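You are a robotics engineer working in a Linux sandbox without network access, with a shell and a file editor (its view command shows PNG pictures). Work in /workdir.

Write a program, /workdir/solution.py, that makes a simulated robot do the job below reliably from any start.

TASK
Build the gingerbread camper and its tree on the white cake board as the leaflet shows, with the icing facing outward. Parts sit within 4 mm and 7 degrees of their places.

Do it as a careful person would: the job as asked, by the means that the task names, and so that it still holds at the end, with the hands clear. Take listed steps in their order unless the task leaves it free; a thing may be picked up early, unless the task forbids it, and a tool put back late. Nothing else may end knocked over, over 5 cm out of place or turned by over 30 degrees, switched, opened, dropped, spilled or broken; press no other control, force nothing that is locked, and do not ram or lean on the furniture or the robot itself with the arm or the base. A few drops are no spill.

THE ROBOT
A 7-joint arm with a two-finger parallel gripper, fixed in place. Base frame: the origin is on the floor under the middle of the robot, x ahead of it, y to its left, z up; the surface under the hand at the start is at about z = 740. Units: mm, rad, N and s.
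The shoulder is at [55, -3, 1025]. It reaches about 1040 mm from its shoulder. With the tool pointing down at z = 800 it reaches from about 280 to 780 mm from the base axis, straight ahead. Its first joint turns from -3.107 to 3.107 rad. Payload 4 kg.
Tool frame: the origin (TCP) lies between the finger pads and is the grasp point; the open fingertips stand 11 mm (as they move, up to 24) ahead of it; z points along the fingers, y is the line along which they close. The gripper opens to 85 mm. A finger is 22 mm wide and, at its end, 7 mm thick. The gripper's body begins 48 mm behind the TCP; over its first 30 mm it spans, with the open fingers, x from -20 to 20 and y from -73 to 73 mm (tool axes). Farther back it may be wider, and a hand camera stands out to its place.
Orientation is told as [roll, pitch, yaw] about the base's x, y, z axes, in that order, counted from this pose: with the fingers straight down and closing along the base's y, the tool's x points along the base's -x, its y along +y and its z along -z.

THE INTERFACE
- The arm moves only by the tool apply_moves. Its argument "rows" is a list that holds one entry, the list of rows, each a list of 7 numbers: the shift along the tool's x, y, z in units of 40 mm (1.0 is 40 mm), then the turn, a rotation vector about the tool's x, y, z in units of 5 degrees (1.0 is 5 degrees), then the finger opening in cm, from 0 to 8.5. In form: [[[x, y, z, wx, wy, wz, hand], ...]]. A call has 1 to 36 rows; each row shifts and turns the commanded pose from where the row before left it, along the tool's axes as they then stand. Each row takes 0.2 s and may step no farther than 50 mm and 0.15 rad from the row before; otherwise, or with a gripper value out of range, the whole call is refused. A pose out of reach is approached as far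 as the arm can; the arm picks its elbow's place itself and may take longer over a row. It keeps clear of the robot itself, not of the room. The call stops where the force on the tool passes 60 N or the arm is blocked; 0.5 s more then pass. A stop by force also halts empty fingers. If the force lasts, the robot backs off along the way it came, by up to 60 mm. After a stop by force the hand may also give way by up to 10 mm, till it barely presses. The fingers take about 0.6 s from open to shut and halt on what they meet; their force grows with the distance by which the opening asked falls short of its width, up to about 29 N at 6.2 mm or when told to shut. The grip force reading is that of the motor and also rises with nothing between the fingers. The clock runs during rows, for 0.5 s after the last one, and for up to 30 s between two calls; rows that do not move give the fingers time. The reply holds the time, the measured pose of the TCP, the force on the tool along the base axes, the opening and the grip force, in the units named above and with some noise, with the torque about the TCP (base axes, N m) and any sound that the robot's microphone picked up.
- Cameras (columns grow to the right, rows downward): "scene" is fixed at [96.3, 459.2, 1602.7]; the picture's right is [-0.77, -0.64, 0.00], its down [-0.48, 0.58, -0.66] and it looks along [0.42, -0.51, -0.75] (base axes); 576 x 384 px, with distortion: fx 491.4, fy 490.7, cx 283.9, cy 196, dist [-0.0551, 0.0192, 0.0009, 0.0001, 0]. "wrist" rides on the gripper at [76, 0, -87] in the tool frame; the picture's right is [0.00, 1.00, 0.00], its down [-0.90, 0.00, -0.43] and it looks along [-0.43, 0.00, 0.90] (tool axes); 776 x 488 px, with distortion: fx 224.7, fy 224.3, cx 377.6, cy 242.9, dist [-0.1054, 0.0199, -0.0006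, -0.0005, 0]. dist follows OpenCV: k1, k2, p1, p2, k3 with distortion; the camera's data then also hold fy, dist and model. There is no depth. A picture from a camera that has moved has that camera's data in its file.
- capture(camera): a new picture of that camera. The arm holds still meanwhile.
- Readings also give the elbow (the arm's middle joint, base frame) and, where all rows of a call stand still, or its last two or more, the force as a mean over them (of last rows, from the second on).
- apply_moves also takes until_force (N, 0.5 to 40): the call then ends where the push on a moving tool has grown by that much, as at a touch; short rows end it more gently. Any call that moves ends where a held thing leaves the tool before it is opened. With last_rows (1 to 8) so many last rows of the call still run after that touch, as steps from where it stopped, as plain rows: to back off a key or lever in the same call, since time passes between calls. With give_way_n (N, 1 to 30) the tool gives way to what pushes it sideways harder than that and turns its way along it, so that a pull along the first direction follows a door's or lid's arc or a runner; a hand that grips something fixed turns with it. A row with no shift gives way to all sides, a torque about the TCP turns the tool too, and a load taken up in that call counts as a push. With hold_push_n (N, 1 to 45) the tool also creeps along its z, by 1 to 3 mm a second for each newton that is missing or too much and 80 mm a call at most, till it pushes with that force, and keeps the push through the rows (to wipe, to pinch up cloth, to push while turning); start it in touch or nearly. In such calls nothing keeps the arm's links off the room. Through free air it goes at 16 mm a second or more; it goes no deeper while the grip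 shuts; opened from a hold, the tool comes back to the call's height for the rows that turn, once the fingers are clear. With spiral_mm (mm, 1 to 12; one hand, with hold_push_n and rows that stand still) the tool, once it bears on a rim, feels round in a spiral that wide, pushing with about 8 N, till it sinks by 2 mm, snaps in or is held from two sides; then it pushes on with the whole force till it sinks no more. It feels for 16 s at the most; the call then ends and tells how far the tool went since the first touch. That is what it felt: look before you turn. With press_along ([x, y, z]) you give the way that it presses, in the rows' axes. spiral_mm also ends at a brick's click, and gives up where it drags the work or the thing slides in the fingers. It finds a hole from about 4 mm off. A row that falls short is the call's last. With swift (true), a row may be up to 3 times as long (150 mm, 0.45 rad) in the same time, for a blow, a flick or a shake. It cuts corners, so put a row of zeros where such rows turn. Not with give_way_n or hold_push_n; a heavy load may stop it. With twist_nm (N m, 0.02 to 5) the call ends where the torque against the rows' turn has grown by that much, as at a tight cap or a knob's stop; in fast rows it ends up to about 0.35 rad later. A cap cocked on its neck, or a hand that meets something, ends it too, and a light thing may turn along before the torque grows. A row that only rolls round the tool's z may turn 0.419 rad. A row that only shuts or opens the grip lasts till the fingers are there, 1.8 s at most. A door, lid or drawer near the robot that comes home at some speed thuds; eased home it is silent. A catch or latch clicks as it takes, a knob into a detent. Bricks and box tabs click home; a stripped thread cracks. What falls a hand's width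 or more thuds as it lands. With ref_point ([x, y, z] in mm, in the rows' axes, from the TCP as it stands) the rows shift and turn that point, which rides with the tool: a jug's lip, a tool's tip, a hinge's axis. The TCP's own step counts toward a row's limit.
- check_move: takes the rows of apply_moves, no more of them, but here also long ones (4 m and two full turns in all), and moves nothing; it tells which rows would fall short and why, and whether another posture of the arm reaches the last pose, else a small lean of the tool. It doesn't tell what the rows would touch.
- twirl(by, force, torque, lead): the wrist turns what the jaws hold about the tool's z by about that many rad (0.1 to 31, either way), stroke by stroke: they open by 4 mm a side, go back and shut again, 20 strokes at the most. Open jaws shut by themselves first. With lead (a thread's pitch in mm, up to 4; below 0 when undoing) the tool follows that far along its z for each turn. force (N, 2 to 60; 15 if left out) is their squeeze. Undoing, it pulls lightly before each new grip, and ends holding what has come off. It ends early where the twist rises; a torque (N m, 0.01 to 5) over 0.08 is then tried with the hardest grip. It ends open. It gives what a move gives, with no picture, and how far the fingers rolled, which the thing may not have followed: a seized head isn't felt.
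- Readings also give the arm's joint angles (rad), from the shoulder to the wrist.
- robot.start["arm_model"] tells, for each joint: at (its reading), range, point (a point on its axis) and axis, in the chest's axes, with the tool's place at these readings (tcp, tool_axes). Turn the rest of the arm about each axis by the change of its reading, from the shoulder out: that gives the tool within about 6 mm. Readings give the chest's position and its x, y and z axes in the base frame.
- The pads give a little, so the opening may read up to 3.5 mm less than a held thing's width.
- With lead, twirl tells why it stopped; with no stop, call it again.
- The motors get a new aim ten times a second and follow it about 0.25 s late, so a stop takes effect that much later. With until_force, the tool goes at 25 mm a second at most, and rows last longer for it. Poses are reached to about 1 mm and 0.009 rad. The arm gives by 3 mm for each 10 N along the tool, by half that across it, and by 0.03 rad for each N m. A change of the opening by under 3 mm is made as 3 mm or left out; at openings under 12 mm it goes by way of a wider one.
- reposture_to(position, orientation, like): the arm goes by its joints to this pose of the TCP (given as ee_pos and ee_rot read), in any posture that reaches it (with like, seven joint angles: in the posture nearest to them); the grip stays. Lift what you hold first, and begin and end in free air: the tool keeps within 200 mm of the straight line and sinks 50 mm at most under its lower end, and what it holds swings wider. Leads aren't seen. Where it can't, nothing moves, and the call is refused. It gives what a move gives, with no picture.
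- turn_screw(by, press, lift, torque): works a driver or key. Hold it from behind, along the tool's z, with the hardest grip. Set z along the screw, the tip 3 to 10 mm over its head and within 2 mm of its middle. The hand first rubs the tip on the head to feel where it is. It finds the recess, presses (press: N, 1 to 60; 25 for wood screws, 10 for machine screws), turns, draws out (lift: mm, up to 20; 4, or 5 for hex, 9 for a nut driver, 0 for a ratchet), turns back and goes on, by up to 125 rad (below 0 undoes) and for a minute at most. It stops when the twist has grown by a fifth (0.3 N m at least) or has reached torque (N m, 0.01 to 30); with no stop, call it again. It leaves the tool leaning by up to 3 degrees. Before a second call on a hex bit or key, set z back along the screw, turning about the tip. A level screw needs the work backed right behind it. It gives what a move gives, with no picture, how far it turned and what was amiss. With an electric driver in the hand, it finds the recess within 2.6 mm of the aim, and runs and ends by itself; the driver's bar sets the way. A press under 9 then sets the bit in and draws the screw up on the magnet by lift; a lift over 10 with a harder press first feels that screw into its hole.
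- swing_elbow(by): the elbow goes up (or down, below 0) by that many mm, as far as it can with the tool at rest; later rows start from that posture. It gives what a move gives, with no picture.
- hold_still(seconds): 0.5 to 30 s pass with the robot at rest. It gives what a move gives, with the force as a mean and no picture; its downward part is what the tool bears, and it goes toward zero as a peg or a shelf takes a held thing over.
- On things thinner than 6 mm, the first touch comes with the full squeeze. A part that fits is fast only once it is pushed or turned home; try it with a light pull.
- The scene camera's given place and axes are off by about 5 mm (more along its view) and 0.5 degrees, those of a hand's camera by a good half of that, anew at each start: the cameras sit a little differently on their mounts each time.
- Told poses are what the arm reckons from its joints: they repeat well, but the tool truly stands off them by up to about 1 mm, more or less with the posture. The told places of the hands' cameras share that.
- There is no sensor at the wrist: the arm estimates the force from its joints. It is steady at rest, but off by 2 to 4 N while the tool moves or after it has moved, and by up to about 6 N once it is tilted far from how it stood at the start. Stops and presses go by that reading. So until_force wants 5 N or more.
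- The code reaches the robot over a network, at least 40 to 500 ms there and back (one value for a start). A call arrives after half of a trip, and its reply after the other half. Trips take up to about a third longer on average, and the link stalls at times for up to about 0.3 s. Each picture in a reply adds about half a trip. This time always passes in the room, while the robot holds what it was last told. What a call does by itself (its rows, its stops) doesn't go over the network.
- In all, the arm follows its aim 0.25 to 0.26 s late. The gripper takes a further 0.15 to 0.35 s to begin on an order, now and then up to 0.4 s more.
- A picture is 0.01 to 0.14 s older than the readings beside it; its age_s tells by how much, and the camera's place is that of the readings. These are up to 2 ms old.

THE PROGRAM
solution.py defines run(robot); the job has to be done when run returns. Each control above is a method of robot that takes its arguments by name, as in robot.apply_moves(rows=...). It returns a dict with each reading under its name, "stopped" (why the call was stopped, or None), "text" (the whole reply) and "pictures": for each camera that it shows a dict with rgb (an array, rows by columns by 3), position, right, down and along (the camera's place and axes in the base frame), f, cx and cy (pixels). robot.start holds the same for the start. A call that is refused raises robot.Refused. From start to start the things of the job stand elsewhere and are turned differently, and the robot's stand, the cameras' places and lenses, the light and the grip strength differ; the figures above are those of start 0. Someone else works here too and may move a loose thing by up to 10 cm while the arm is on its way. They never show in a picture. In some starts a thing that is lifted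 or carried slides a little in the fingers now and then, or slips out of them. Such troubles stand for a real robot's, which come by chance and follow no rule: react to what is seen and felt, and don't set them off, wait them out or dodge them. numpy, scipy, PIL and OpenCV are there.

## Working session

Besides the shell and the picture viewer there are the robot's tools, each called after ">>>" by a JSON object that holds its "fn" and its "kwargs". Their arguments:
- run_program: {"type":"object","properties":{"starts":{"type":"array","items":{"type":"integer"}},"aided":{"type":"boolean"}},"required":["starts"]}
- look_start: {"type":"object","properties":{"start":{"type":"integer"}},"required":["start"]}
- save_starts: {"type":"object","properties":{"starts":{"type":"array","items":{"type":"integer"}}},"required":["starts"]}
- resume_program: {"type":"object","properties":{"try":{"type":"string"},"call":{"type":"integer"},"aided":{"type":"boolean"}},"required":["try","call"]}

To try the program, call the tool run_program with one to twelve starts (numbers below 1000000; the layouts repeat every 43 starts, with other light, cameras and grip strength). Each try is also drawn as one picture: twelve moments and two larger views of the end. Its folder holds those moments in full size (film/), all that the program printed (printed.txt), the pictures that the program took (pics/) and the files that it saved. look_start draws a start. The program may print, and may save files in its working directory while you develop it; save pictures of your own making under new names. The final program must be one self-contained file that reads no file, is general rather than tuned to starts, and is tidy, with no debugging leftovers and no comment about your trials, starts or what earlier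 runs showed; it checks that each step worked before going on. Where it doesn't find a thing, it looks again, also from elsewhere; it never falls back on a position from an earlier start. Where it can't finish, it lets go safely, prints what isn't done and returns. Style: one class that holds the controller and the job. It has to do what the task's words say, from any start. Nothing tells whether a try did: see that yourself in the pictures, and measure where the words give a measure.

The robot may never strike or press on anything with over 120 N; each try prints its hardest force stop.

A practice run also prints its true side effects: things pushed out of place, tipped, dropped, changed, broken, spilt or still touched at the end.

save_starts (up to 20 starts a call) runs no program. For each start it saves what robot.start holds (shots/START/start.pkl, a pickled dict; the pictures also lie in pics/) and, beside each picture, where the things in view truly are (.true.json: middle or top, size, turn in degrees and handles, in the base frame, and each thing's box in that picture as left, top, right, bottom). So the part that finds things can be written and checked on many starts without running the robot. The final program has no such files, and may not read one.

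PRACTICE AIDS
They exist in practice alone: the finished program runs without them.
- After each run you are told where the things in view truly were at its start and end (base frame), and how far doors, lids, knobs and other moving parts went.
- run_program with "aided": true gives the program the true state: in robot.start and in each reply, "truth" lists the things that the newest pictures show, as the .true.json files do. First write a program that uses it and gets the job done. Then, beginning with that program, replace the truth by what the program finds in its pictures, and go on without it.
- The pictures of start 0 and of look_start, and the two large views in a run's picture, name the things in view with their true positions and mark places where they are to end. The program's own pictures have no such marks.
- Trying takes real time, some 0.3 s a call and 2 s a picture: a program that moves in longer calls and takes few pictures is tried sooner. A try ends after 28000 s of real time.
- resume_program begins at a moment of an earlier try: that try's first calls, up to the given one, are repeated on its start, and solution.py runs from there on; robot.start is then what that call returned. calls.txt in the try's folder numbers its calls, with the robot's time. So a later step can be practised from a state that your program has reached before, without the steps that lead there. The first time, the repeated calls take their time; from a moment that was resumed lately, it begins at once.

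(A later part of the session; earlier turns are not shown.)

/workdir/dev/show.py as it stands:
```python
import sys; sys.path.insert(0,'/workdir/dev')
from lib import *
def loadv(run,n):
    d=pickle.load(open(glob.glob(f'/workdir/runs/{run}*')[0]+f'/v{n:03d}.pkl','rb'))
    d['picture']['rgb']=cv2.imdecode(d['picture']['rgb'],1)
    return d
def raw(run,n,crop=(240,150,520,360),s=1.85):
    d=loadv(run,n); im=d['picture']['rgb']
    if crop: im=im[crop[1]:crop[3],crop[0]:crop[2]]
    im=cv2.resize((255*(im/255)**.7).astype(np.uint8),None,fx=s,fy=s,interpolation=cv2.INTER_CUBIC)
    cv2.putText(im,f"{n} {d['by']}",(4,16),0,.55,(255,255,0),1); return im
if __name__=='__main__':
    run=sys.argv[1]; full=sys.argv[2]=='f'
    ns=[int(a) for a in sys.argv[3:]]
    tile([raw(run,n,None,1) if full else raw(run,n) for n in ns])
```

```bash
cd /workdir; for s in 99 101; do echo == $s; sed -n '/STEP roof/,/STEP yellow/p' runs/045_start$s/log.txt | cut -c1-220 | head -60; done; ls runs | tail -30
```

```text
== 99
STEP roof 318.4
   plan roof: cost 5.9 large holder heading 270 pitch 38 lean 0 goal 11
   v50 fit roof: [ 0.25 -0.42  0.05] +-[0.22 0.12 0.18] share 0.93 n 319 colour 0.80 area 7285 least 0.93
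   v51 fit roof: [-0.72  0.11 -0.06] +-[0.11 0.08 0.12] share 0.91 n 318 colour 0.80 area 15890 least 0.86
   v52 fit roof: [ 0.25 -0.08] +-[0.09 0.07] share 0.83 n 375 colour 0.82 area 23617 least 0.81
   grip asked 33.55 gap 33.9 force 0.5 [-0.1, 1.4, -0.5]
   grip asked 32.20 gap 33.9 force 4.6 [-0.2, 1.3, -0.8]
   closed 33.9 4.6 [-0.2, 1.3, -0.8] [-0.15 -0.08 -0.09  0.04 -0.27 -0.06]
   stopped: stopped in row 6: the held thing left the tool; the commanded pose is now the measured one [-0.5 -0.1 -0.6 -0.1  0.3  0.1] [0.6, 0.2, -0.9] 0.0
   lifted 31.8 0.0 [0.7, 0.2, -0.7]
   v53 fit roof: [-6.15  0.47  5.9  -3.68 -0.21] +-[0.4  0.16 0.42 0.56 0.14] share 0.44 n 186 colour 0.68 area 18552 least 0.11
   LOST
   PICK FAILED
   v54 fit roof: [0.29 0.76 0.24] +-[0.1  0.07 0.1 ] share 0.91 n 620 colour 0.80 area 13775 least 0.87
   v55 fit roof: [-0.03 -0.06  0.04] +-[0.09 0.07 0.1 ] share 0.88 n 603 colour 0.79 area 15272 least 0.83
   plan roof: cost 5.9 large holder heading 270 pitch 38 lean 0 goal 11
   v56 fit roof: [-0.19 -0.76  0.07] +-[0.21 0.12 0.18] share 0.91 n 316 colour 0.77 area 7367 least 0.89
   v57 fit roof: [ 0.16  0.63 -0.27] +-[0.11 0.07 0.11] share 0.87 n 308 colour 0.83 area 15841 least 0.81
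   v58 fit roof: [0.18 0.03] +-[0.08 0.06] share 0.85 n 398 colour 0.80 area 23779 least 0.83
   grip asked 33.55 gap 33.9 force 0.0 [1.3, -0.5, -0.9]
   grip asked 32.20 gap 33.9 force 5.0 [1.2, -0.2, -0.7]
   closed 33.9 5.0 [1.2, -0.2, -0.7] [0.06 0.09 0.06 0.22 0.3  0.24]
   lifted 33.9 4.4 [-0.2, 0.3, -1.0]
   v59 fit roof: [-0.58 -0.04 -0.19  1.03  0.06] +-[0.17 0.09 0.14 0.34 0.09] share 0.86 n 412 colour 0.82 area 21999 least 0.70
   v60 fit roof: [-0.25 -0.02 -0.2   0.47 -0.02] +-[0.16 0.09 0.14 0.32 0.1 ] share 0.78 n 369 colour 0.73 area 21957 least 0.62
   v60 fit large holder: [-0.28 -0.12 -0.11] +-[0.44 0.29 0.23] share 0.86 n 48 colour 0.84 area 1774 least 0.52
   v60 fit large holder: [-0.08 -0.1  -0.01] +-[0.3  0.26 0.14] share 0.89 n 50 colour 0.84 area 1793 least 0.60
   v61 fit roof: [ 0.1   0.    0.07 -0.22  0.  ] +-[0.16 0.08 0.14 0.32 0.1 ] share 0.81 n 391 colour 0.75 area 21993 least 0.64
   v61 fit large holder: [0.04 0.51 0.  ] +-[0.13 0.13 0.08] share 0.85 n 140 colour 0.88 area 12126 least 0.76
   v62 fit roof: [ 0.1  -0.03  0.06 -0.18  0.01] +-[0.19 0.09 0.15 0.38 0.1 ] share 0.84 n 404 colour 0.72 area 22000 least 0.72
   v62 fit large holder: [ 0.27 -0.22  0.01] +-[0.11 0.11 0.08] share 0.88 n 161 colour 0.89 area 18991 least 0.82
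   seated [0.26 0.7  0.22] [-0.4, 2.6, 0.3] 33.9 5.2
   v63 fit roof: [ 0.64 -0.36 -0.57 -0.33  0.06  0.14] +-[0.13 0.08 0.24 0.55 0.34 0.12] share 0.91 n 324 colour 0.77 area 15759 least 0.76
   plan roof: cost 0.4 cake board heading 180 pitch 0 lean 0 goal 0
   v64 fit large holder: [-0.04 -0.33 -0.02] +-[0.09 0.08 0.07] share 0.92 n 854 colour 0.83 area 29562 least 0.89
   v64 fit roof: [ 0.47 -0.23  0.15] +-[0.1  0.09 0.11] share 0.88 n 564 colour 0.73 area 12159 least 0.85
   v65 fit large holder: [0.14 0.05 0.02] +-[0.05 0.06 0.05] share 0.84 n 746 colour 0.86 area 55851 least 0.81
   v65 fit roof: [-0.08 -0.09  0.02] +-[0.07 0.08 0.1 ] share 0.82 n 521 colour 0.77 area 22111 least 0.78
   v66 fit roof: [ 0.26 -0.12] +-[0.06 0.06] share 0.81 n 515 colour 0.74 area 30995 least 0.81
   grip asked 25.55 gap 25.9 force 1.1 [-2.9, 0.9, 1.9]
   grip asked 24.20 gap 25.9 force 5.2 [-2.6, 0.8, 2.1]
   closed 25.9 5.2 [-2.6, 0.8, 2.1] [ 0.01  0.37  0.3  -0.23 -0.17  0.12]
   lifted 25.9 4.9 [-1.0, 0.2, 0.5]
   v67 fit roof: [-0.36  0.06  0.54 -0.19 -0.06] +-[0.07 0.07 0.12 0.12 0.08] share 0.82 n 451 colour 0.75 area 29521 least 0.75
   v68 fit roof: [-0.11  0.03 -0.07 -0.03 -0.03] +-[0.07 0.07 0.12 0.13 0.08] share 0.77 n 427 colour 0.76 area 29476 least 0.70
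   v68 fit cake board: [0.13 0.07 0.02] +-[0.12 0.33 0.14] share 0.83 n 144 colour 0.70 area 6178 least 0.72
   v69 fit roof: [ 0.03 -0.05  0.04 -0.    0.02] +-[0.07 0.07 0.12 0.13 0.08] share 0.79 n 436 colour 0.78 area 29463 least 0.70
   v69 fit cake board: [-0.08  0.38  0.06] +-[0.11 0.31 0.13] share 0.83 n 136 colour 0.80 area 7331 least 0.72
   seated [ 0.25  0.55 -0.11] [-2.4, 0.0, 0.1] 25.9 5.2
   v70 fit roof: [ 0.12 -0.98 -0.48  0.91  0.01  0.19] +-[0.09 0.09 0.21 0.39 0.21 0.11] share 0.75 n 433 colour 0.79 area 21066 least 0.61
STEP yellow gumdrop 440.5
== 101
STEP roof 372.7
   plan roof: cost 0.4 cake board heading 0 pitch 0 lean 0 goal 0
   v50 fit roof: [ 0.05  0.05 -0.02] +-[0.11 0.08 0.11] share 0.94 n 581 colour 0.78 area 10658 least 0.90
   v51 fit roof: [-0.33 -0.24  1.32] +-[0.31 0.36 0.43] share 0.06 n 41 colour 0.34 area 21970 least 0.02
   PICK FAILED
   v52 fit roof: [ 0.51  1.82 -0.13] +-[0.48 0.37 0.52] share 0.06 n 35 colour 0.34 area 10370 least 0.03
   search roof: [ 305.4 -668.5  740.     0.     0.   -83.3] merit 0.74
   v54 fit roof: [ 0.59 -0.42 -0.01] +-[0.1  0.08 0.1 ] share 0.97 n 598 colour 0.80 area 12186 least 0.94
   plan roof: cost 0.4 cake board heading 0 pitch 0 lean 0 goal 0
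   v55 fit roof: [0.08 0.09 0.02] +-[0.11 0.09 0.12] share 0.92 n 562 colour 0.74 area 10091 least 0.90
   v56 fit roof: [ 0.28 -0.38  0.02] +-[0.07 0.08 0.09] share 0.83 n 592 colour 0.77 area 21880 least 0.77
   v57 fit roof: [-0.06  0.05] +-[0.06 0.05] share 0.80 n 616 colour 0.69 area 30736 least 0.80
   grip asked 25.55 gap 26.0 force 0.1 [3.2, -1.0, -1.1]
   grip asked 24.20 gap 26.0 force 4.5 [2.6, -0.8, -1.0]
   closed 26.0 4.5 [2.6, -0.8, -1.0] [-0.01  0.11  0.27  0.   -0.11 -0.13]
   lifted 26.0 4.6 [3.1, -1.7, -1.5]
   v58 fit roof: [ 0.09  0.34  0.37 -0.24 -0.13] +-[0.06 0.07 0.12 0.11 0.07] share 0.83 n 602 colour 0.72 area 29228 least 0.74
   v59 fit roof: [-0.03  0.05  5.68  0.05 -0.1 ] +-[0.07 0.07 0.13 0.12 0.08] share 0.85 n 628 colour 0.78 area 27504 least 0.80
   v59 fit cake board: [-0.3  -0.28  0.02] +-[0.09 0.15 0.09] share 0.94 n 253 colour 0.93 area 23998 least 0.88
   v60 fit roof: [-0.08  0.01 -0.08  0.1  -0.  ] +-[0.08 0.07 0.12 0.12 0.08] share 0.86 n 630 colour 0.74 area 27539 least 0.81
   v60 fit cake board: [ 0.25  0.17 -0.08] +-[0.16 0.19 0.12] share 0.92 n 202 colour 0.93 area 27992 least 0.84
   seated [ 0.53 -0.02 -0.06] [4.3, -1.7, 0.3] 26.0 4.2
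   v61 fit roof: [-0.23 -0.09 -0.12  0.5  -0.07  0.09] +-[0.08 0.08 0.2  0.44 0.17 0.09] share 0.84 n 564 colour 0.78 area 20052 least 0.70
STEP yellow gumdrop 442.4
038_start17
039_start17
040_start17
041_start56
041_start57
041_start58
041_start59
041_start60
041_start61
041_start62
041_start86
041_start87
041_start88
041_start89
041_start90
042_start89
043_start58
044_start58
045_start100
045_start101
045_start102
045_start91
045_start92
045_start93
045_start94
045_start95
045_start96
045_start97
045_start98
045_start99
```

```bash
cd /workdir; cat src/a_models.py
```

```text
"""Builds the gingerbread camper and its tree on the cake board.

Lengths are in mm. A pose is a 4 x 4 matrix. Every thing of the kit has a shape model, which
is fitted to the edges in the wrist camera's pictures; that camera is calibrated on the board.
"""
from contextlib import suppress
from copy import copy
from itertools import product
from types import SimpleNamespace

import cv2
import numpy as np
from scipy.linalg import eigh
from scipy.optimize import least_squares
from scipy.spatial.transform import Rotation

TABLE = 740.0
BASE_HEIGHT = 22.0
GUMDROP_MIDDLE = 9.0
UP = np.array([0.0, 0.0, 1.0])

# For each kind of surface: its colour, and how far log(R/G), log(B/G) and log(brightness) stray.
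COLOURS = {
    "table": ((135, 139, 118), (0.06, 0.07, 0.30)),
    "white": ((220, 217, 200), (0.08, 0.08, 0.22)),
    "wood": ((168, 141, 95), (0.06, 0.10, 0.32)),
    "cookie": ((116, 68, 41), (0.12, 0.14, 0.40)),
    "chocolate": ((58, 45, 36), (0.12, 0.12, 0.38)),
    "groove": ((70, 54, 34), (0.10, 0.14, 0.40)),
    "slot": ((84, 79, 69), (0.09, 0.09, 0.38)),
    "red": ((165, 52, 42), (0.28, 0.16, 0.38)),
    "yellow": ((186, 150, 32), (0.10, 0.40, 0.38)),
    "green": ((54, 122, 50), (0.20, 0.20, 0.38)),
    "fir": ((54, 86, 44), (0.15, 0.15, 0.42)),
    "blue": ((112, 142, 150), (0.13, 0.11, 0.35)),
    "hand": ((34, 33, 30), (0.10, 0.10, 0.40)),
}
COLOUR_INDEX = {name: index for index, name in enumerate(COLOURS)}
PALETTE, PALETTE_SPREAD = np.array(list(COLOURS.values()), np.float32).transpose(1, 0, 2)


def pose(x=0.0, y=0.0, z=0.0, yaw=0.0, pitch=0.0, roll=0.0):
    """A pose from a place and angles in degrees: yaw, then pitch and roll about its own axes."""
    result = np.eye(4)
    result[:3, :3] = Rotation.from_euler("ZYX", [yaw, pitch, roll], degrees=True).as_matrix()
    result[:3, 3] = x, y, z
    return result


def nudge(vector):
    """A pose from a shift and a rotation vector in degrees."""
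    result = np.eye(4)
    result[:3, :3] = cv2.Rodrigues(np.radians(np.asarray(vector[3:6], float)))[0]
    result[:3, 3] = vector[:3]
    return result


def difference(first, second):
    """The nudge that leads from the first pose to the second, in the first one's axes."""
    step = np.linalg.inv(first) @ second
    return np.r_[step[:3, 3], Rotation.from_matrix(step[:3, :3]).as_rotvec(degrees=True)]


def moved(frame, points):
    return np.asarray(points, float) @ frame[:3, :3].T + frame[:3, 3]


def shifted(frame, shift):
    result = frame.copy()
    result[:3, 3] += shift
    return result


def tilt_of(frame):
    """The angle between a pose's z and the upright, in degrees."""
    return np.degrees(np.arccos(np.clip(frame[2, 2], -1, 1)))


def bearing_of(vector):
    return np.degrees(np.arctan2(vector[1], vector[0]))


def rectangle(x, y, width, height):
    return np.array([(-1, -1), (1, -1), (1, 1), (-1, 1)]) * (width / 2, height / 2) + (x, y)


def arc(x, y, radius, first, last, count):
    angles = np.radians(np.linspace(first, last, count))
    return np.c_[x + radius * np.cos(angles), y + radius * np.sin(angles)]


def circle(radius, count=20):
    return arc(0, 0, radius, 0, 360, count + 1)[:-1]


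def mirrored(right_half):
    half = np.asarray(right_half, float)
    return np.vstack([half, half[::-1] * (-1, 1)])


def patch(outline, level, colour, layer=0.0):
    """A flat face; layer lifts it in the depth test alone, to paint it over its ground."""
    return [(np.c_[outline, np.full(len(outline), float(level))], colour, layer)]


def band(lower, upper, colour):
    return [(np.array([lower[i - 1], lower[i], upper[i], upper[i - 1]]), colour, 0.0)
            for i in range(len(lower))]


def prism(outline, low, high, colour):
    bottom, top = patch(outline, low, colour)[0][0], patch(outline, high, colour)[0][0]
    return [(top, colour, 0.0), (bottom[::-1], colour, 0.0)] + band(bottom, top, colour)


def lathe(profile, colour, x=0.0, y=0.0, count=12):
    loops = [patch(circle(radius, count) + (x, y), level, colour)[0][0] for radius, level in profile]
    return [face for pair in zip(loops, loops[1:]) for face in band(*pair, colour)]


def placed(frame, faces):
    return [(moved(frame, corners), colour, layer) for corners, colour, layer in faces]


def upright(faces):
    """Stands a flat drawing on its edge, with its upper face toward -y."""
    return placed(pose(roll=90), faces)


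def make_shape(faces, smooth=False):
    """Prepares faces for drawing, and lays sample points along their edges."""
    loops, normals, samples = [], [], []
    for index, (corners, _, _) in enumerate(faces):
        following = np.roll(corners, -1, axis=0)
        normal = np.cross(corners, following).sum(axis=0)
        normals.append(normal / np.linalg.norm(normal))
        loop = []
        for start, end in zip(corners, following):
            length = np.linalg.norm(end - start)
            along = (end - start) / length
            loop.extend(np.linspace(start, end, int(length // 10) + 1, endpoint=False))
            count = max(1, round(length / (2.0 if length < 12 else 3.5)))
            outward = np.cross(along, normals[-1])
            samples.extend(np.r_[start + along * length * (k + 0.5) / count, along, outward, index]
                           for k in range(count))
        loops.append(np.array(loop))
    samples = np.array(samples)
    return SimpleNamespace(
        corners=np.vstack(loops), ends=np.cumsum([0] + [len(loop) for loop in loops]),
        normals=np.array(normals), colours=np.array([COLOUR_INDEX[face[1]] for face in faces]),
        layers=np.array([face[2] for face in faces]), points=samples[:, :3],
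        alongs=samples[:, 3:6], outwards=samples[:, 6:9], faces=samples[:, 9].astype(int), smooth=smooth)


def board_faces():
    slots = [(-59, 52.5, 41.4, 12), (-59, -52.5, 41.4, 12), (-37, 37, 61, 7.7), (-37, -37, 61, 7.7),
             (-99, 0, 7.7, 37), (25, 0, 7.7, 37), (93, 0, 37, 7.7)]
    faces = prism(rectangle(0, 0, 280, 170), -BASE_HEIGHT, 0, "white") + patch(rectangle(0, -77.9, 260, 5.8), 0.2, "red")
    return faces + [face for slot in slots for face in patch(rectangle(*slot), -2, "slot", 2.2)]


def holder_faces(width, depth, grooves):
    faces = prism(rectangle(0, 0, width, depth), -BASE_HEIGHT, 0, "wood")
    return faces + [face for groove in grooves for face in patch(rectangle(*groove), 0, "groove", 0.2)]


def pane(x, y, width, height, colour):
    return (patch(rectangle(x, y, width + 5, height + 5), 4, "white", 0.1)
            + patch(rectangle(x, y, width, height), 4, colour, 0.2))


def side_faces(panes):
    def rounded(inset):
        return np.vstack([arc(66, 16, 16 - inset, -90, 0, 4), arc(48, 48, 34 - inset, 0, 90, 7)])

    outline = mirrored([(30, -12), (30, 0), *rounded(0), (15, 82), (15, 91)])
    faces = prism(outline, -3.5, 3.5, "cookie")
    faces += patch(mirrored(rounded(3.5)), 4, "white") + patch(mirrored(rounded(6.5)), 4, "cookie", 0.05)
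    return upright(faces + [face for item in panes for face in pane(*item)])


def wheel_faces():
    faces = (prism(circle(21.6), -5.4, -1.3, "chocolate") + prism(circle(21.6), 1.3, 5.4, "chocolate")
             + lathe([(21.4, -1.3), (21.4, 1.3)], "white", count=20))
    hub = patch(circle(8.1), 5.7, "white")
    return upright(faces + hub + placed(pose(roll=180), hub))


def roof_faces():
    faces = prism(rectangle(0, 0, 146, 100), 0, 7, "cookie")
    faces += patch(rectangle(0, 0, 143, 97), 7.5, "white") + patch(rectangle(0, 0, 137, 91), 7.5, "cookie", 0.1)
    faces += prism(rectangle(0, 0, 34, 26), 7, 23, "chocolate")
    for y in (-37, 37):
        faces += patch(rectangle(0, y, 32.5, 9), 7, "slot", 0.8)
    for x, y in RINGS.values():
        faces += lathe([(14, 7), (13.5, 10.5), (10.5, 10.5), (10, 7)], "white", x, y)
    return faces


def gumdrop_faces(colour):
    profile = [(0.5, 0), (7.4, 0), (8.8, 1.2), (8.35, 7.2), (7.9, 12.2), (6.8, 16.2), (4.7, 18.7), (2.3, 20.1), (0.5, 20.4)]
    return lathe(profile, colour, count=16)


def hand_faces(opening):
    """A generous outline of the gripper, which hides part of every wrist picture."""
    inner, tip = opening / 2, fingertip(opening)
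    pad = [(inner, tip + 1), (inner, tip - 40), (inner + 17, tip - 40), (inner + 9, tip + 1)]
    inner_link = [(inner + 1, tip - 38), (5, -80), (25, -80), (inner + 20, tip - 42)]
    outer_link = [(inner + 12, tip - 38), (50, -80), (78, -80), (inner + 36, tip - 42)]
    faces = placed(pose(yaw=90, roll=90), prism(np.array(pad), -12, 12, "hand")
                   + prism(np.array(inner_link), -20, 20, "hand") + prism(np.array(outer_link), -14, 14, "hand"))
    return faces + placed(pose(yaw=180), faces) + prism(rectangle(0, 0, 70, 80), -85, -66, "hand")


def fingertip(opening):
    """How far the fingertips stand ahead of the TCP."""
    return 24.0 - 13.0 * (opening / 85.0) ** 2.5


WAYS = circle(1, 24)
RINGS = {"yellow": (50, 22), "green": (50, -22), "red": (-50, 0)}
END_OUTLINE = mirrored([(18, -12), (18, 0), (32, 0), (32, 75)])
TREE_BOUGHS = [(34, 0), (22, 30), (27, 30), (16, 58), (20, 58)]
FORKED_OUTLINE = mirrored([(18, -12), (18, 0), *TREE_BOUGHS, (13, 72), (4, 72), (4, 36)])
POINTED_OUTLINE = mirrored([(4, 36), (4, 0), *TREE_BOUGHS, (3, 94)])
SHAPES = {name: make_shape(faces, smooth="gumdrop" in name) for name, faces in {
    "board": board_faces(),
    "large holder": holder_faces(190, 200, [(0, 0, 65, 11), (0, -75, 65, 11), (48, 75, 41, 11), (-48, 75, 41, 11)]),
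    "small holder": holder_faces(180, 150, [(-46, -10, 43, 14), (46, -10, 43, 14), (-46, 45, 41, 11), (46, 45, 73, 11)]),
    "wheel": wheel_faces(),
    "end wall": upright(prism(END_OUTLINE, -3.5, 3.5, "cookie") + pane(0, 51.5, 42, 23, "blue")),
    "window side": side_faces([(-34, 54, 44, 24, "blue"), (34, 54, 44, 24, "blue")]),
    "door side": side_faces([(-30, 54, 50, 23, "blue"), (34, 37, 27, 54, "red")]),
    "roof": roof_faces(),
    "forked tree": upright(prism(FORKED_OUTLINE, -3.5, 3.5, "fir")),
    "pointed tree": upright(prism(POINTED_OUTLINE, -3.5, 3.5, "fir")),
    **{f"{colour} gumdrop": gumdrop_faces(colour) for colour in RINGS},
}.items()}
```

```bash
cd /workdir; cat dev/grips.py; cat dev/ih.py; grep -n "HOLDS\b" -A3 dev/c_job_v2.py | head -20; grep -n "def grip" -A25 dev/c_job_v2.py; ls runs | sed 's/_.*//' | uniq -c | tr '\n' ' '
```

```text
import glob,re,sys,collections,numpy as np
D=collections.defaultdict(list)
for f in sum([glob.glob(f'/workdir/runs/{r}/log.txt') for r in sys.argv[1:]],[]):
    step=''
    for l in open(f):
        if l.startswith('STEP'): step=l.split()[-2] if 'gum' not in l else 'gum '+l.split()[1]
        m=re.search(r'grip asked (\S+) gap (\S+) force (\S+)',l)
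        if m: D[step,round(float(m[1]),1)].append((float(m[2]),float(m[3])))
for k in sorted(D):
    a=np.array(D[k]); g=collections.Counter(a[:,0])
    print(k,len(a),'F pct',np.percentile(a[:,1],[0,10,25,50,75,90,100]).round(1).tolist(),'gaps',{float(x):g[x] for x in sorted(g)})
"""in-hand truth: deviation of the held part from where the program believes it (tool axes), per picture"""
import sys; sys.path.insert(0,'/workdir/dev')
from show import *
CEN={'wheel':0.0,'wall':31.5,'side':39.5,'roof':11.5,'gumdrop':9.75,'forked':30,'pointed':47}
KEY={'wheel':'wheel','wall':'end wall','window side':'window side','door side':'door side','roof':'roof','yellow':'yellow','green':'green','red':'red gum','forked':'forked','pointed':'pointed'}
def rows(run):
    d0=glob.glob(f'/workdir/runs/{run}')[0]
    for f in sorted(glob.glob(d0+'/v[0-9]*.pkl')):
        d=pickle.load(open(f,'rb')); r=d['reply']
        tool=pose(*r['ee_pos']); tool[:3,:3]=Rotation.from_euler('xyz',r['ee_rot']).as_matrix()@LEVEL_TOOL
        for k,(h,s) in d['state'].items():
            if h!='hand': continue
            c=moved(tool@s,[0,0,next(v for q,v in CEN.items() if q in k)])
            key=next(v for q,v in KEY.items() if q in k)
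            ts=[t for t in d['truth'] or [] if key in t['name']]
            if not ts: continue
            t=min(ts,key=lambda t:np.linalg.norm(t['centre']-c))
            yield int(f[-7:-4]),k,d['by'],(t['centre']-c)@tool[:3,:3],t,r
if __name__=='__main__':
    lim=float(sys.argv[1])
    for run in sys.argv[2:]:
        for n,k,by,e,t,r in rows(run):
            tilt=0 if 'wheel' in k else t['tilt']
            if np.linalg.norm(e)>lim or tilt>2: print(run,n,k,by,e.round(1),'tilt',t['tilt'],r['finger_force'],r['grip_width'])
27:HOLDS = {"wheel": (44, -6, 1.4, 13), "wall": (7, 43, 0.95, 12), "side": (7, 59, 0.95, 12),
28-         "roof": (26, 9.5, 2.2, 9), "gumdrop": (16.3, 6.5, 1.0, 4),
29-         "forked": (7, 42, 0.95, 12), "pointed": (7, 74, 0.95, 72)}
30-
--
65:            sort = next(word for word in kind.split() if word in HOLDS)
66:            width, grip_level, squeeze, entry = HOLDS[sort]
67-            self.things[name] = SimpleNamespace(
68-                name=name, kind=kind, sort=sort, shape=SHAPES[kind], host=host, seat=seat, goal_host=goal_host,
69-                goals=[goal @ pose(yaw=turn) for turn in turns], width=width, grip_level=grip_level,
182:    def grip(self, width, squeeze):
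183-        """Closes onto a part a little further each time, since a full squeeze would crack it."""
184-        wide = self.opening
185-        for attempt, shortfall in enumerate([0.45, *(squeeze * np.array([0.82, 0.92, 1.0, 1.05, 1.05]))]):
186-            self.set_fingers(width - shortfall)
187-            log(f"   grip asked {width - shortfall:.2f} gap {self.reply['grip_width']} force {self.reply['finger_force']}", self.reply["wrist_force"])  #DBG
188-            if self.reply["finger_force"] > (1.5 if attempt > 3 else max(2.4, 1.7 * squeeze)):
189-                return True
190-            empty = attempt > 1 and self.reply["grip_width"] < width - 0.8
191-            self.set_fingers(wide)
192-            if empty:
193-                break
194-        return False
195-
196-    def holding(self):
197-        return self.reply["finger_force"] > 0.6
198-
199-    # ---- what is where
200-
201-    def where(self, name, tool=None):
202-        if name == HAND:
203-            return self.tool() if tool is None else tool
204-        thing = self.things[name]
205-        if thing.host is None:
206-            return thing.seat
207-        host = self.where(thing.host, tool)
      1 002       1 003       1 004       1 005       1 006       1 007       1 008       1 009       1 010       1 011       1 012       1 013       1 014       4 015       4 016       1 017       1 018       1 019       1 020       8 021       1 022       1 023       1 024       8 025      12 026       1 027       1 028       1 029       1 030       1 031       1 032       1 033      12 034       2 035       1 036       1 037       1 038       1 039       1 040      12 041       1 042       1 043       1 044      12 045 
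```

```bash
cd /workdir; for d in runs/0[2-4]*; do [ -f $d/log.txt ] || continue; echo -n "$(basename $d) "; sed -n '/STEP roof/,/STEP yellow/p' $d/log.txt | grep -E "plan roof|closed|lifted|LOST" | sed -E 's/plan roof: cost [0-9.]+ //; s/\[.*//; s/cake board/B/; s/large holder/L/; s/heading /h/; s/pitch /p/; s/lean.*//' | tr -s ' ' | tr '\n' '|'; echo; done
```

```text
021_start0  h90 p0 | closed 33.9 5.2 | lifted 33.9 5.4 |
021_start1  h90 p20 | closed 34.0 9.4 | lifted 34.0 9.3 |
021_start10  h0 p10 | closed 25.8 6.8 | lifted 25.8 6.5 |
021_start5  h0 p0 | closed 26.0 7.4 | lifted 26.0 5.1 |
021_start6  h90 p30 | closed 34.0 6.9 | lifted 34.0 7.4 |
021_start7  h180 p10 | closed 26.1 4.1 | lifted 26.1 3.6 |
021_start8  h180 p10 | closed 26.0 5.6 | lifted 26.0 5.7 |
021_start9  h180 p10 | closed 26.0 6.6 | lifted 26.0 6.9 |
023_start10 
025_start0  h90 p0 | closed 33.9 4.5 | lifted 33.9 5.1 |
025_start1  h90 p20 | closed 34.0 5.7 | lifted 34.0 6.1 |
025_start10  h0 p10 | closed 25.8 6.6 | lifted 25.8 6.4 |
025_start11  h180 p10 | closed 25.9 6.6 | lifted 25.9 7.5 |
025_start12  h90 p10 | closed 34.0 7.6 | lifted 34.0 7.4 |
025_start13  h270 p38 | h270 p38 | closed 34.0 7.0 | lifted 34.0 6.8 | h180 p0 | closed 26.1 6.5 | lifted 26.1 7.2 |
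025_start17  h0 p0 | closed 26.0 7.3 | lifted 26.0 7.6 |
025_start7  h180 p10 | closed 26.1 3.8 | lifted 26.1 3.5 |
026_start12  h90 p10 | closed 34.0 7.6 | lifted 34.0 7.3 |
026_start14  h0 p20 | closed 26.0 5.5 | lifted 26.0 5.1 |
026_start15  h0 p0 | closed 26.1 6.9 | lifted 26.1 7.0 |
026_start16  h180 p0 | closed 26.0 4.2 | lifted 26.0 3.7 |
026_start18  h90 p30 | h90 p30 | h90 p38 | h90 p38 | closed 34.0 6.0 | lifted 34.0 6.8 | h180 p0 | closed 26.0 7.4 | lifted 26.0 6.8 |
026_start19  h0 p38 | h0 p20 | closed 26.1 3.8 | lifted 25.5 0.1 | LOST at lift| h0 p20 | closed 26.1 4.0 | lifted 26.1 3.9 |
026_start2  h180 p0 | closed 25.9 4.8 | lifted 25.9 4.8 |
026_start3  h0 p0 | closed 26.0 5.6 | lifted 26.0 5.7 |
026_start4  h0 p0 | closed 26.0 4.2 | lifted 26.0 4.2 |
026_start43  h90 p0 | closed 33.9 6.8 | lifted 33.9 7.2 |
026_start8  h180 p10 | closed 26.0 5.3 | lifted 26.0 4.8 |
026_start9  h180 p10 | closed 26.0 6.4 | lifted 26.0 3.4 |
034_start44  h90 p20 | closed 34.0 3.8 | lifted 34.0 3.9 |
034_start45  h180 p0 | closed 26.0 3.8 | lifted 26.0 3.6 |
034_start46  h0 p0 | closed 26.1 4.7 | lifted 26.1 5.3 |
034_start47  h0 p0 | closed 26.0 5.4 | lifted 26.0 5.7 |
034_start48  h0 p0 | closed 25.9 5.4 | lifted 25.9 5.2 |
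034_start49  h90 p30 | closed 34.1 4.0 | lifted 34.1 4.1 |
034_start50  h180 p10 | closed 26.0 6.8 | lifted 26.0 6.2 |
034_start51  h180 p10 | closed 26.0 7.3 | lifted 26.0 7.0 |
034_start52  h180 p10 | closed 25.9 4.5 | lifted 25.9 4.7 |
034_start53  h0 p10 | closed 26.0 5.9 | lifted 26.0 5.0 |
034_start54  h180 p10 | closed 25.9 6.2 | lifted 25.9 6.8 |
034_start55  h90 p10 | closed 33.9 4.8 | lifted 33.9 4.0 |
035_start17  B h0 p0 | closed 26.0 7.0 | lifted 26.0 7.0 |
035_start45  B h180 p0 | closed 26.0 3.8 | lifted 26.0 3.7 |
037_start17 
038_start17 
039_start17 
040_start17 
041_start56  L h270 p38 | closed 34.0 5.7 | lifted 34.0 5.8 | B h180 p0 | closed 26.0 5.9 | lifted 26.0 5.7 |
041_start57  B h0 p20 | closed 25.9 7.0 | lifted 25.9 6.7 |
041_start58  B h0 p0 | closed 26.0 5.6 | lifted 26.0 6.5 |
041_start59  B h180 p0 | closed 25.9 5.1 | lifted 25.9 4.8 |
041_start60  B h0 p0 | closed 25.9 3.9 | lifted 25.9 3.6 |
041_start61  L h90 p30 | closed 34.1 6.1 | lifted 34.1 5.4 | B h180 p0 | closed 26.0 5.4 | lifted 26.0 6.0 |
041_start62  B h0 p38 | closed 25.9 5.3 | lifted 25.9 5.7 |
041_start86  B h90 p0 | closed 34.0 5.4 | lifted 34.0 5.4 |
041_start87  B h90 p20 | closed 33.9 7.3 | lifted 33.9 6.6 |
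041_start88  B h180 p0 | closed 26.1 6.0 | lifted 26.1 5.8 |
041_start89  B h0 p0 | closed 26.0 7.6 | lifted 26.0 8.2 |
041_start90  B h0 p0 | closed 26.0 3.6 | lifted 26.0 3.4 |
042_start89 
043_start58 
044_start58 
045_start100  B h0 p20 | closed 26.0 5.1 | lifted 26.0 4.4 |
045_start101  B h0 p0 | B h0 p0 | closed 26.0 4.5 | lifted 26.0 4.6 |
045_start102  B h180 p0 | closed 26.0 7.0 | lifted 26.0 7.0 |
045_start91  B h0 p0 | closed 26.0 6.1 | lifted 26.0 6.2 |
045_start92  B h90 p30 | closed 33.9 7.4 | lifted 33.9 7.5 |
045_start93  B h180 p10 | closed 25.9 4.0 | lifted 25.9 4.8 |
045_start94  B h180 p10 | closed 26.0 5.5 | lifted 26.0 5.7 |
045_start95  B h180 p10 | closed 25.8 7.0 | lifted 25.8 7.5 | LOST|
045_start96  B h0 p10 | closed 26.0 5.0 | lifted 26.0 4.9 |
045_start97  B h180 p10 | closed 25.8 7.3 | lifted 25.8 7.1 |
045_start98  B h90 p10 | closed 34.0 6.0 | lifted 34.0 5.5 |
045_start99  L h270 p38 | closed 33.9 4.6 | lifted 31.8 0.0 | LOST| L h270 p38 | closed 33.9 5.0 | lifted 33.9 4.4 | B h180 p0 | closed 25.9 5.2 | lifted 25.9 4.9 |
```

```bash
cd /workdir; time python dev/ih.py 2.5 $(ls runs | grep -E '^(034|041|045)_') 2>&1 | cut -c1-150 | head -70
```

```text
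034_start49 77 green gumdrop pick [ 1.4 -0.3  3.3] tilt 0 0.0 17.1
041_start88 40 window side carry [ 0.4 -0.2  0.8] tilt 4 2.5 6.9
045_start101 59 roof carry [ 0.2 -1.1  5.1] tilt 0 4.5 26.0
045_start95 53 roof pick [-2.   0.2 11.5] tilt 0 7.5 25.8
045_start95 54 roof carry [-17.5  44.5 131.9] tilt 13 0.0 23.9
045_start99 53 roof pick [-11.5   0.4  15.3] tilt 0 0.0 31.8
real	0m1.694s
user	0m0.998s
sys	0m0.558s
```

```bash
cd /workdir; cat runs/045_start95/calls.txt | awk '$0 ~ / 3[12][0-9]\.| 33[0-9]\./' | cut -c1-250 | head -30; ls runs/045_start95 | head -20; cat runs/045_start95/printed.txt
```

```text
208 310.4 s apply_moves
209 310.5 s capture
210 315.8 s apply_moves
211 315.9 s capture
212 321.0 s apply_moves
213 321.1 s capture
214 322.6 s apply_moves
215 324.2 s apply_moves
216 324.9 s apply_moves
217 325.0 s capture
218 326.4 s apply_moves
219 327.6 s apply_moves
220 328.7 s apply_moves
221 330.7 s apply_moves
222 330.8 s capture
223 335.2 s apply_moves
224 336.3 s hold_still
225 336.3 s capture
226 337.5 s hold_still
227 338.6 s apply_moves
calls.txt
film
film.png
log.txt
pics
printed.txt
solution.py
v001.pkl
v002.pkl
v003.pkl
v004.pkl
v005.pkl
v006.pkl
v007.pkl
v008.pkl
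v009.pkl
v010.pkl
v011.pkl
v012.pkl
v013.pkl
Stopped: the roof was not found.
Not done: roof, yellow gumdrop, green gumdrop, red gumdrop, forked tree, pointed tree.
```

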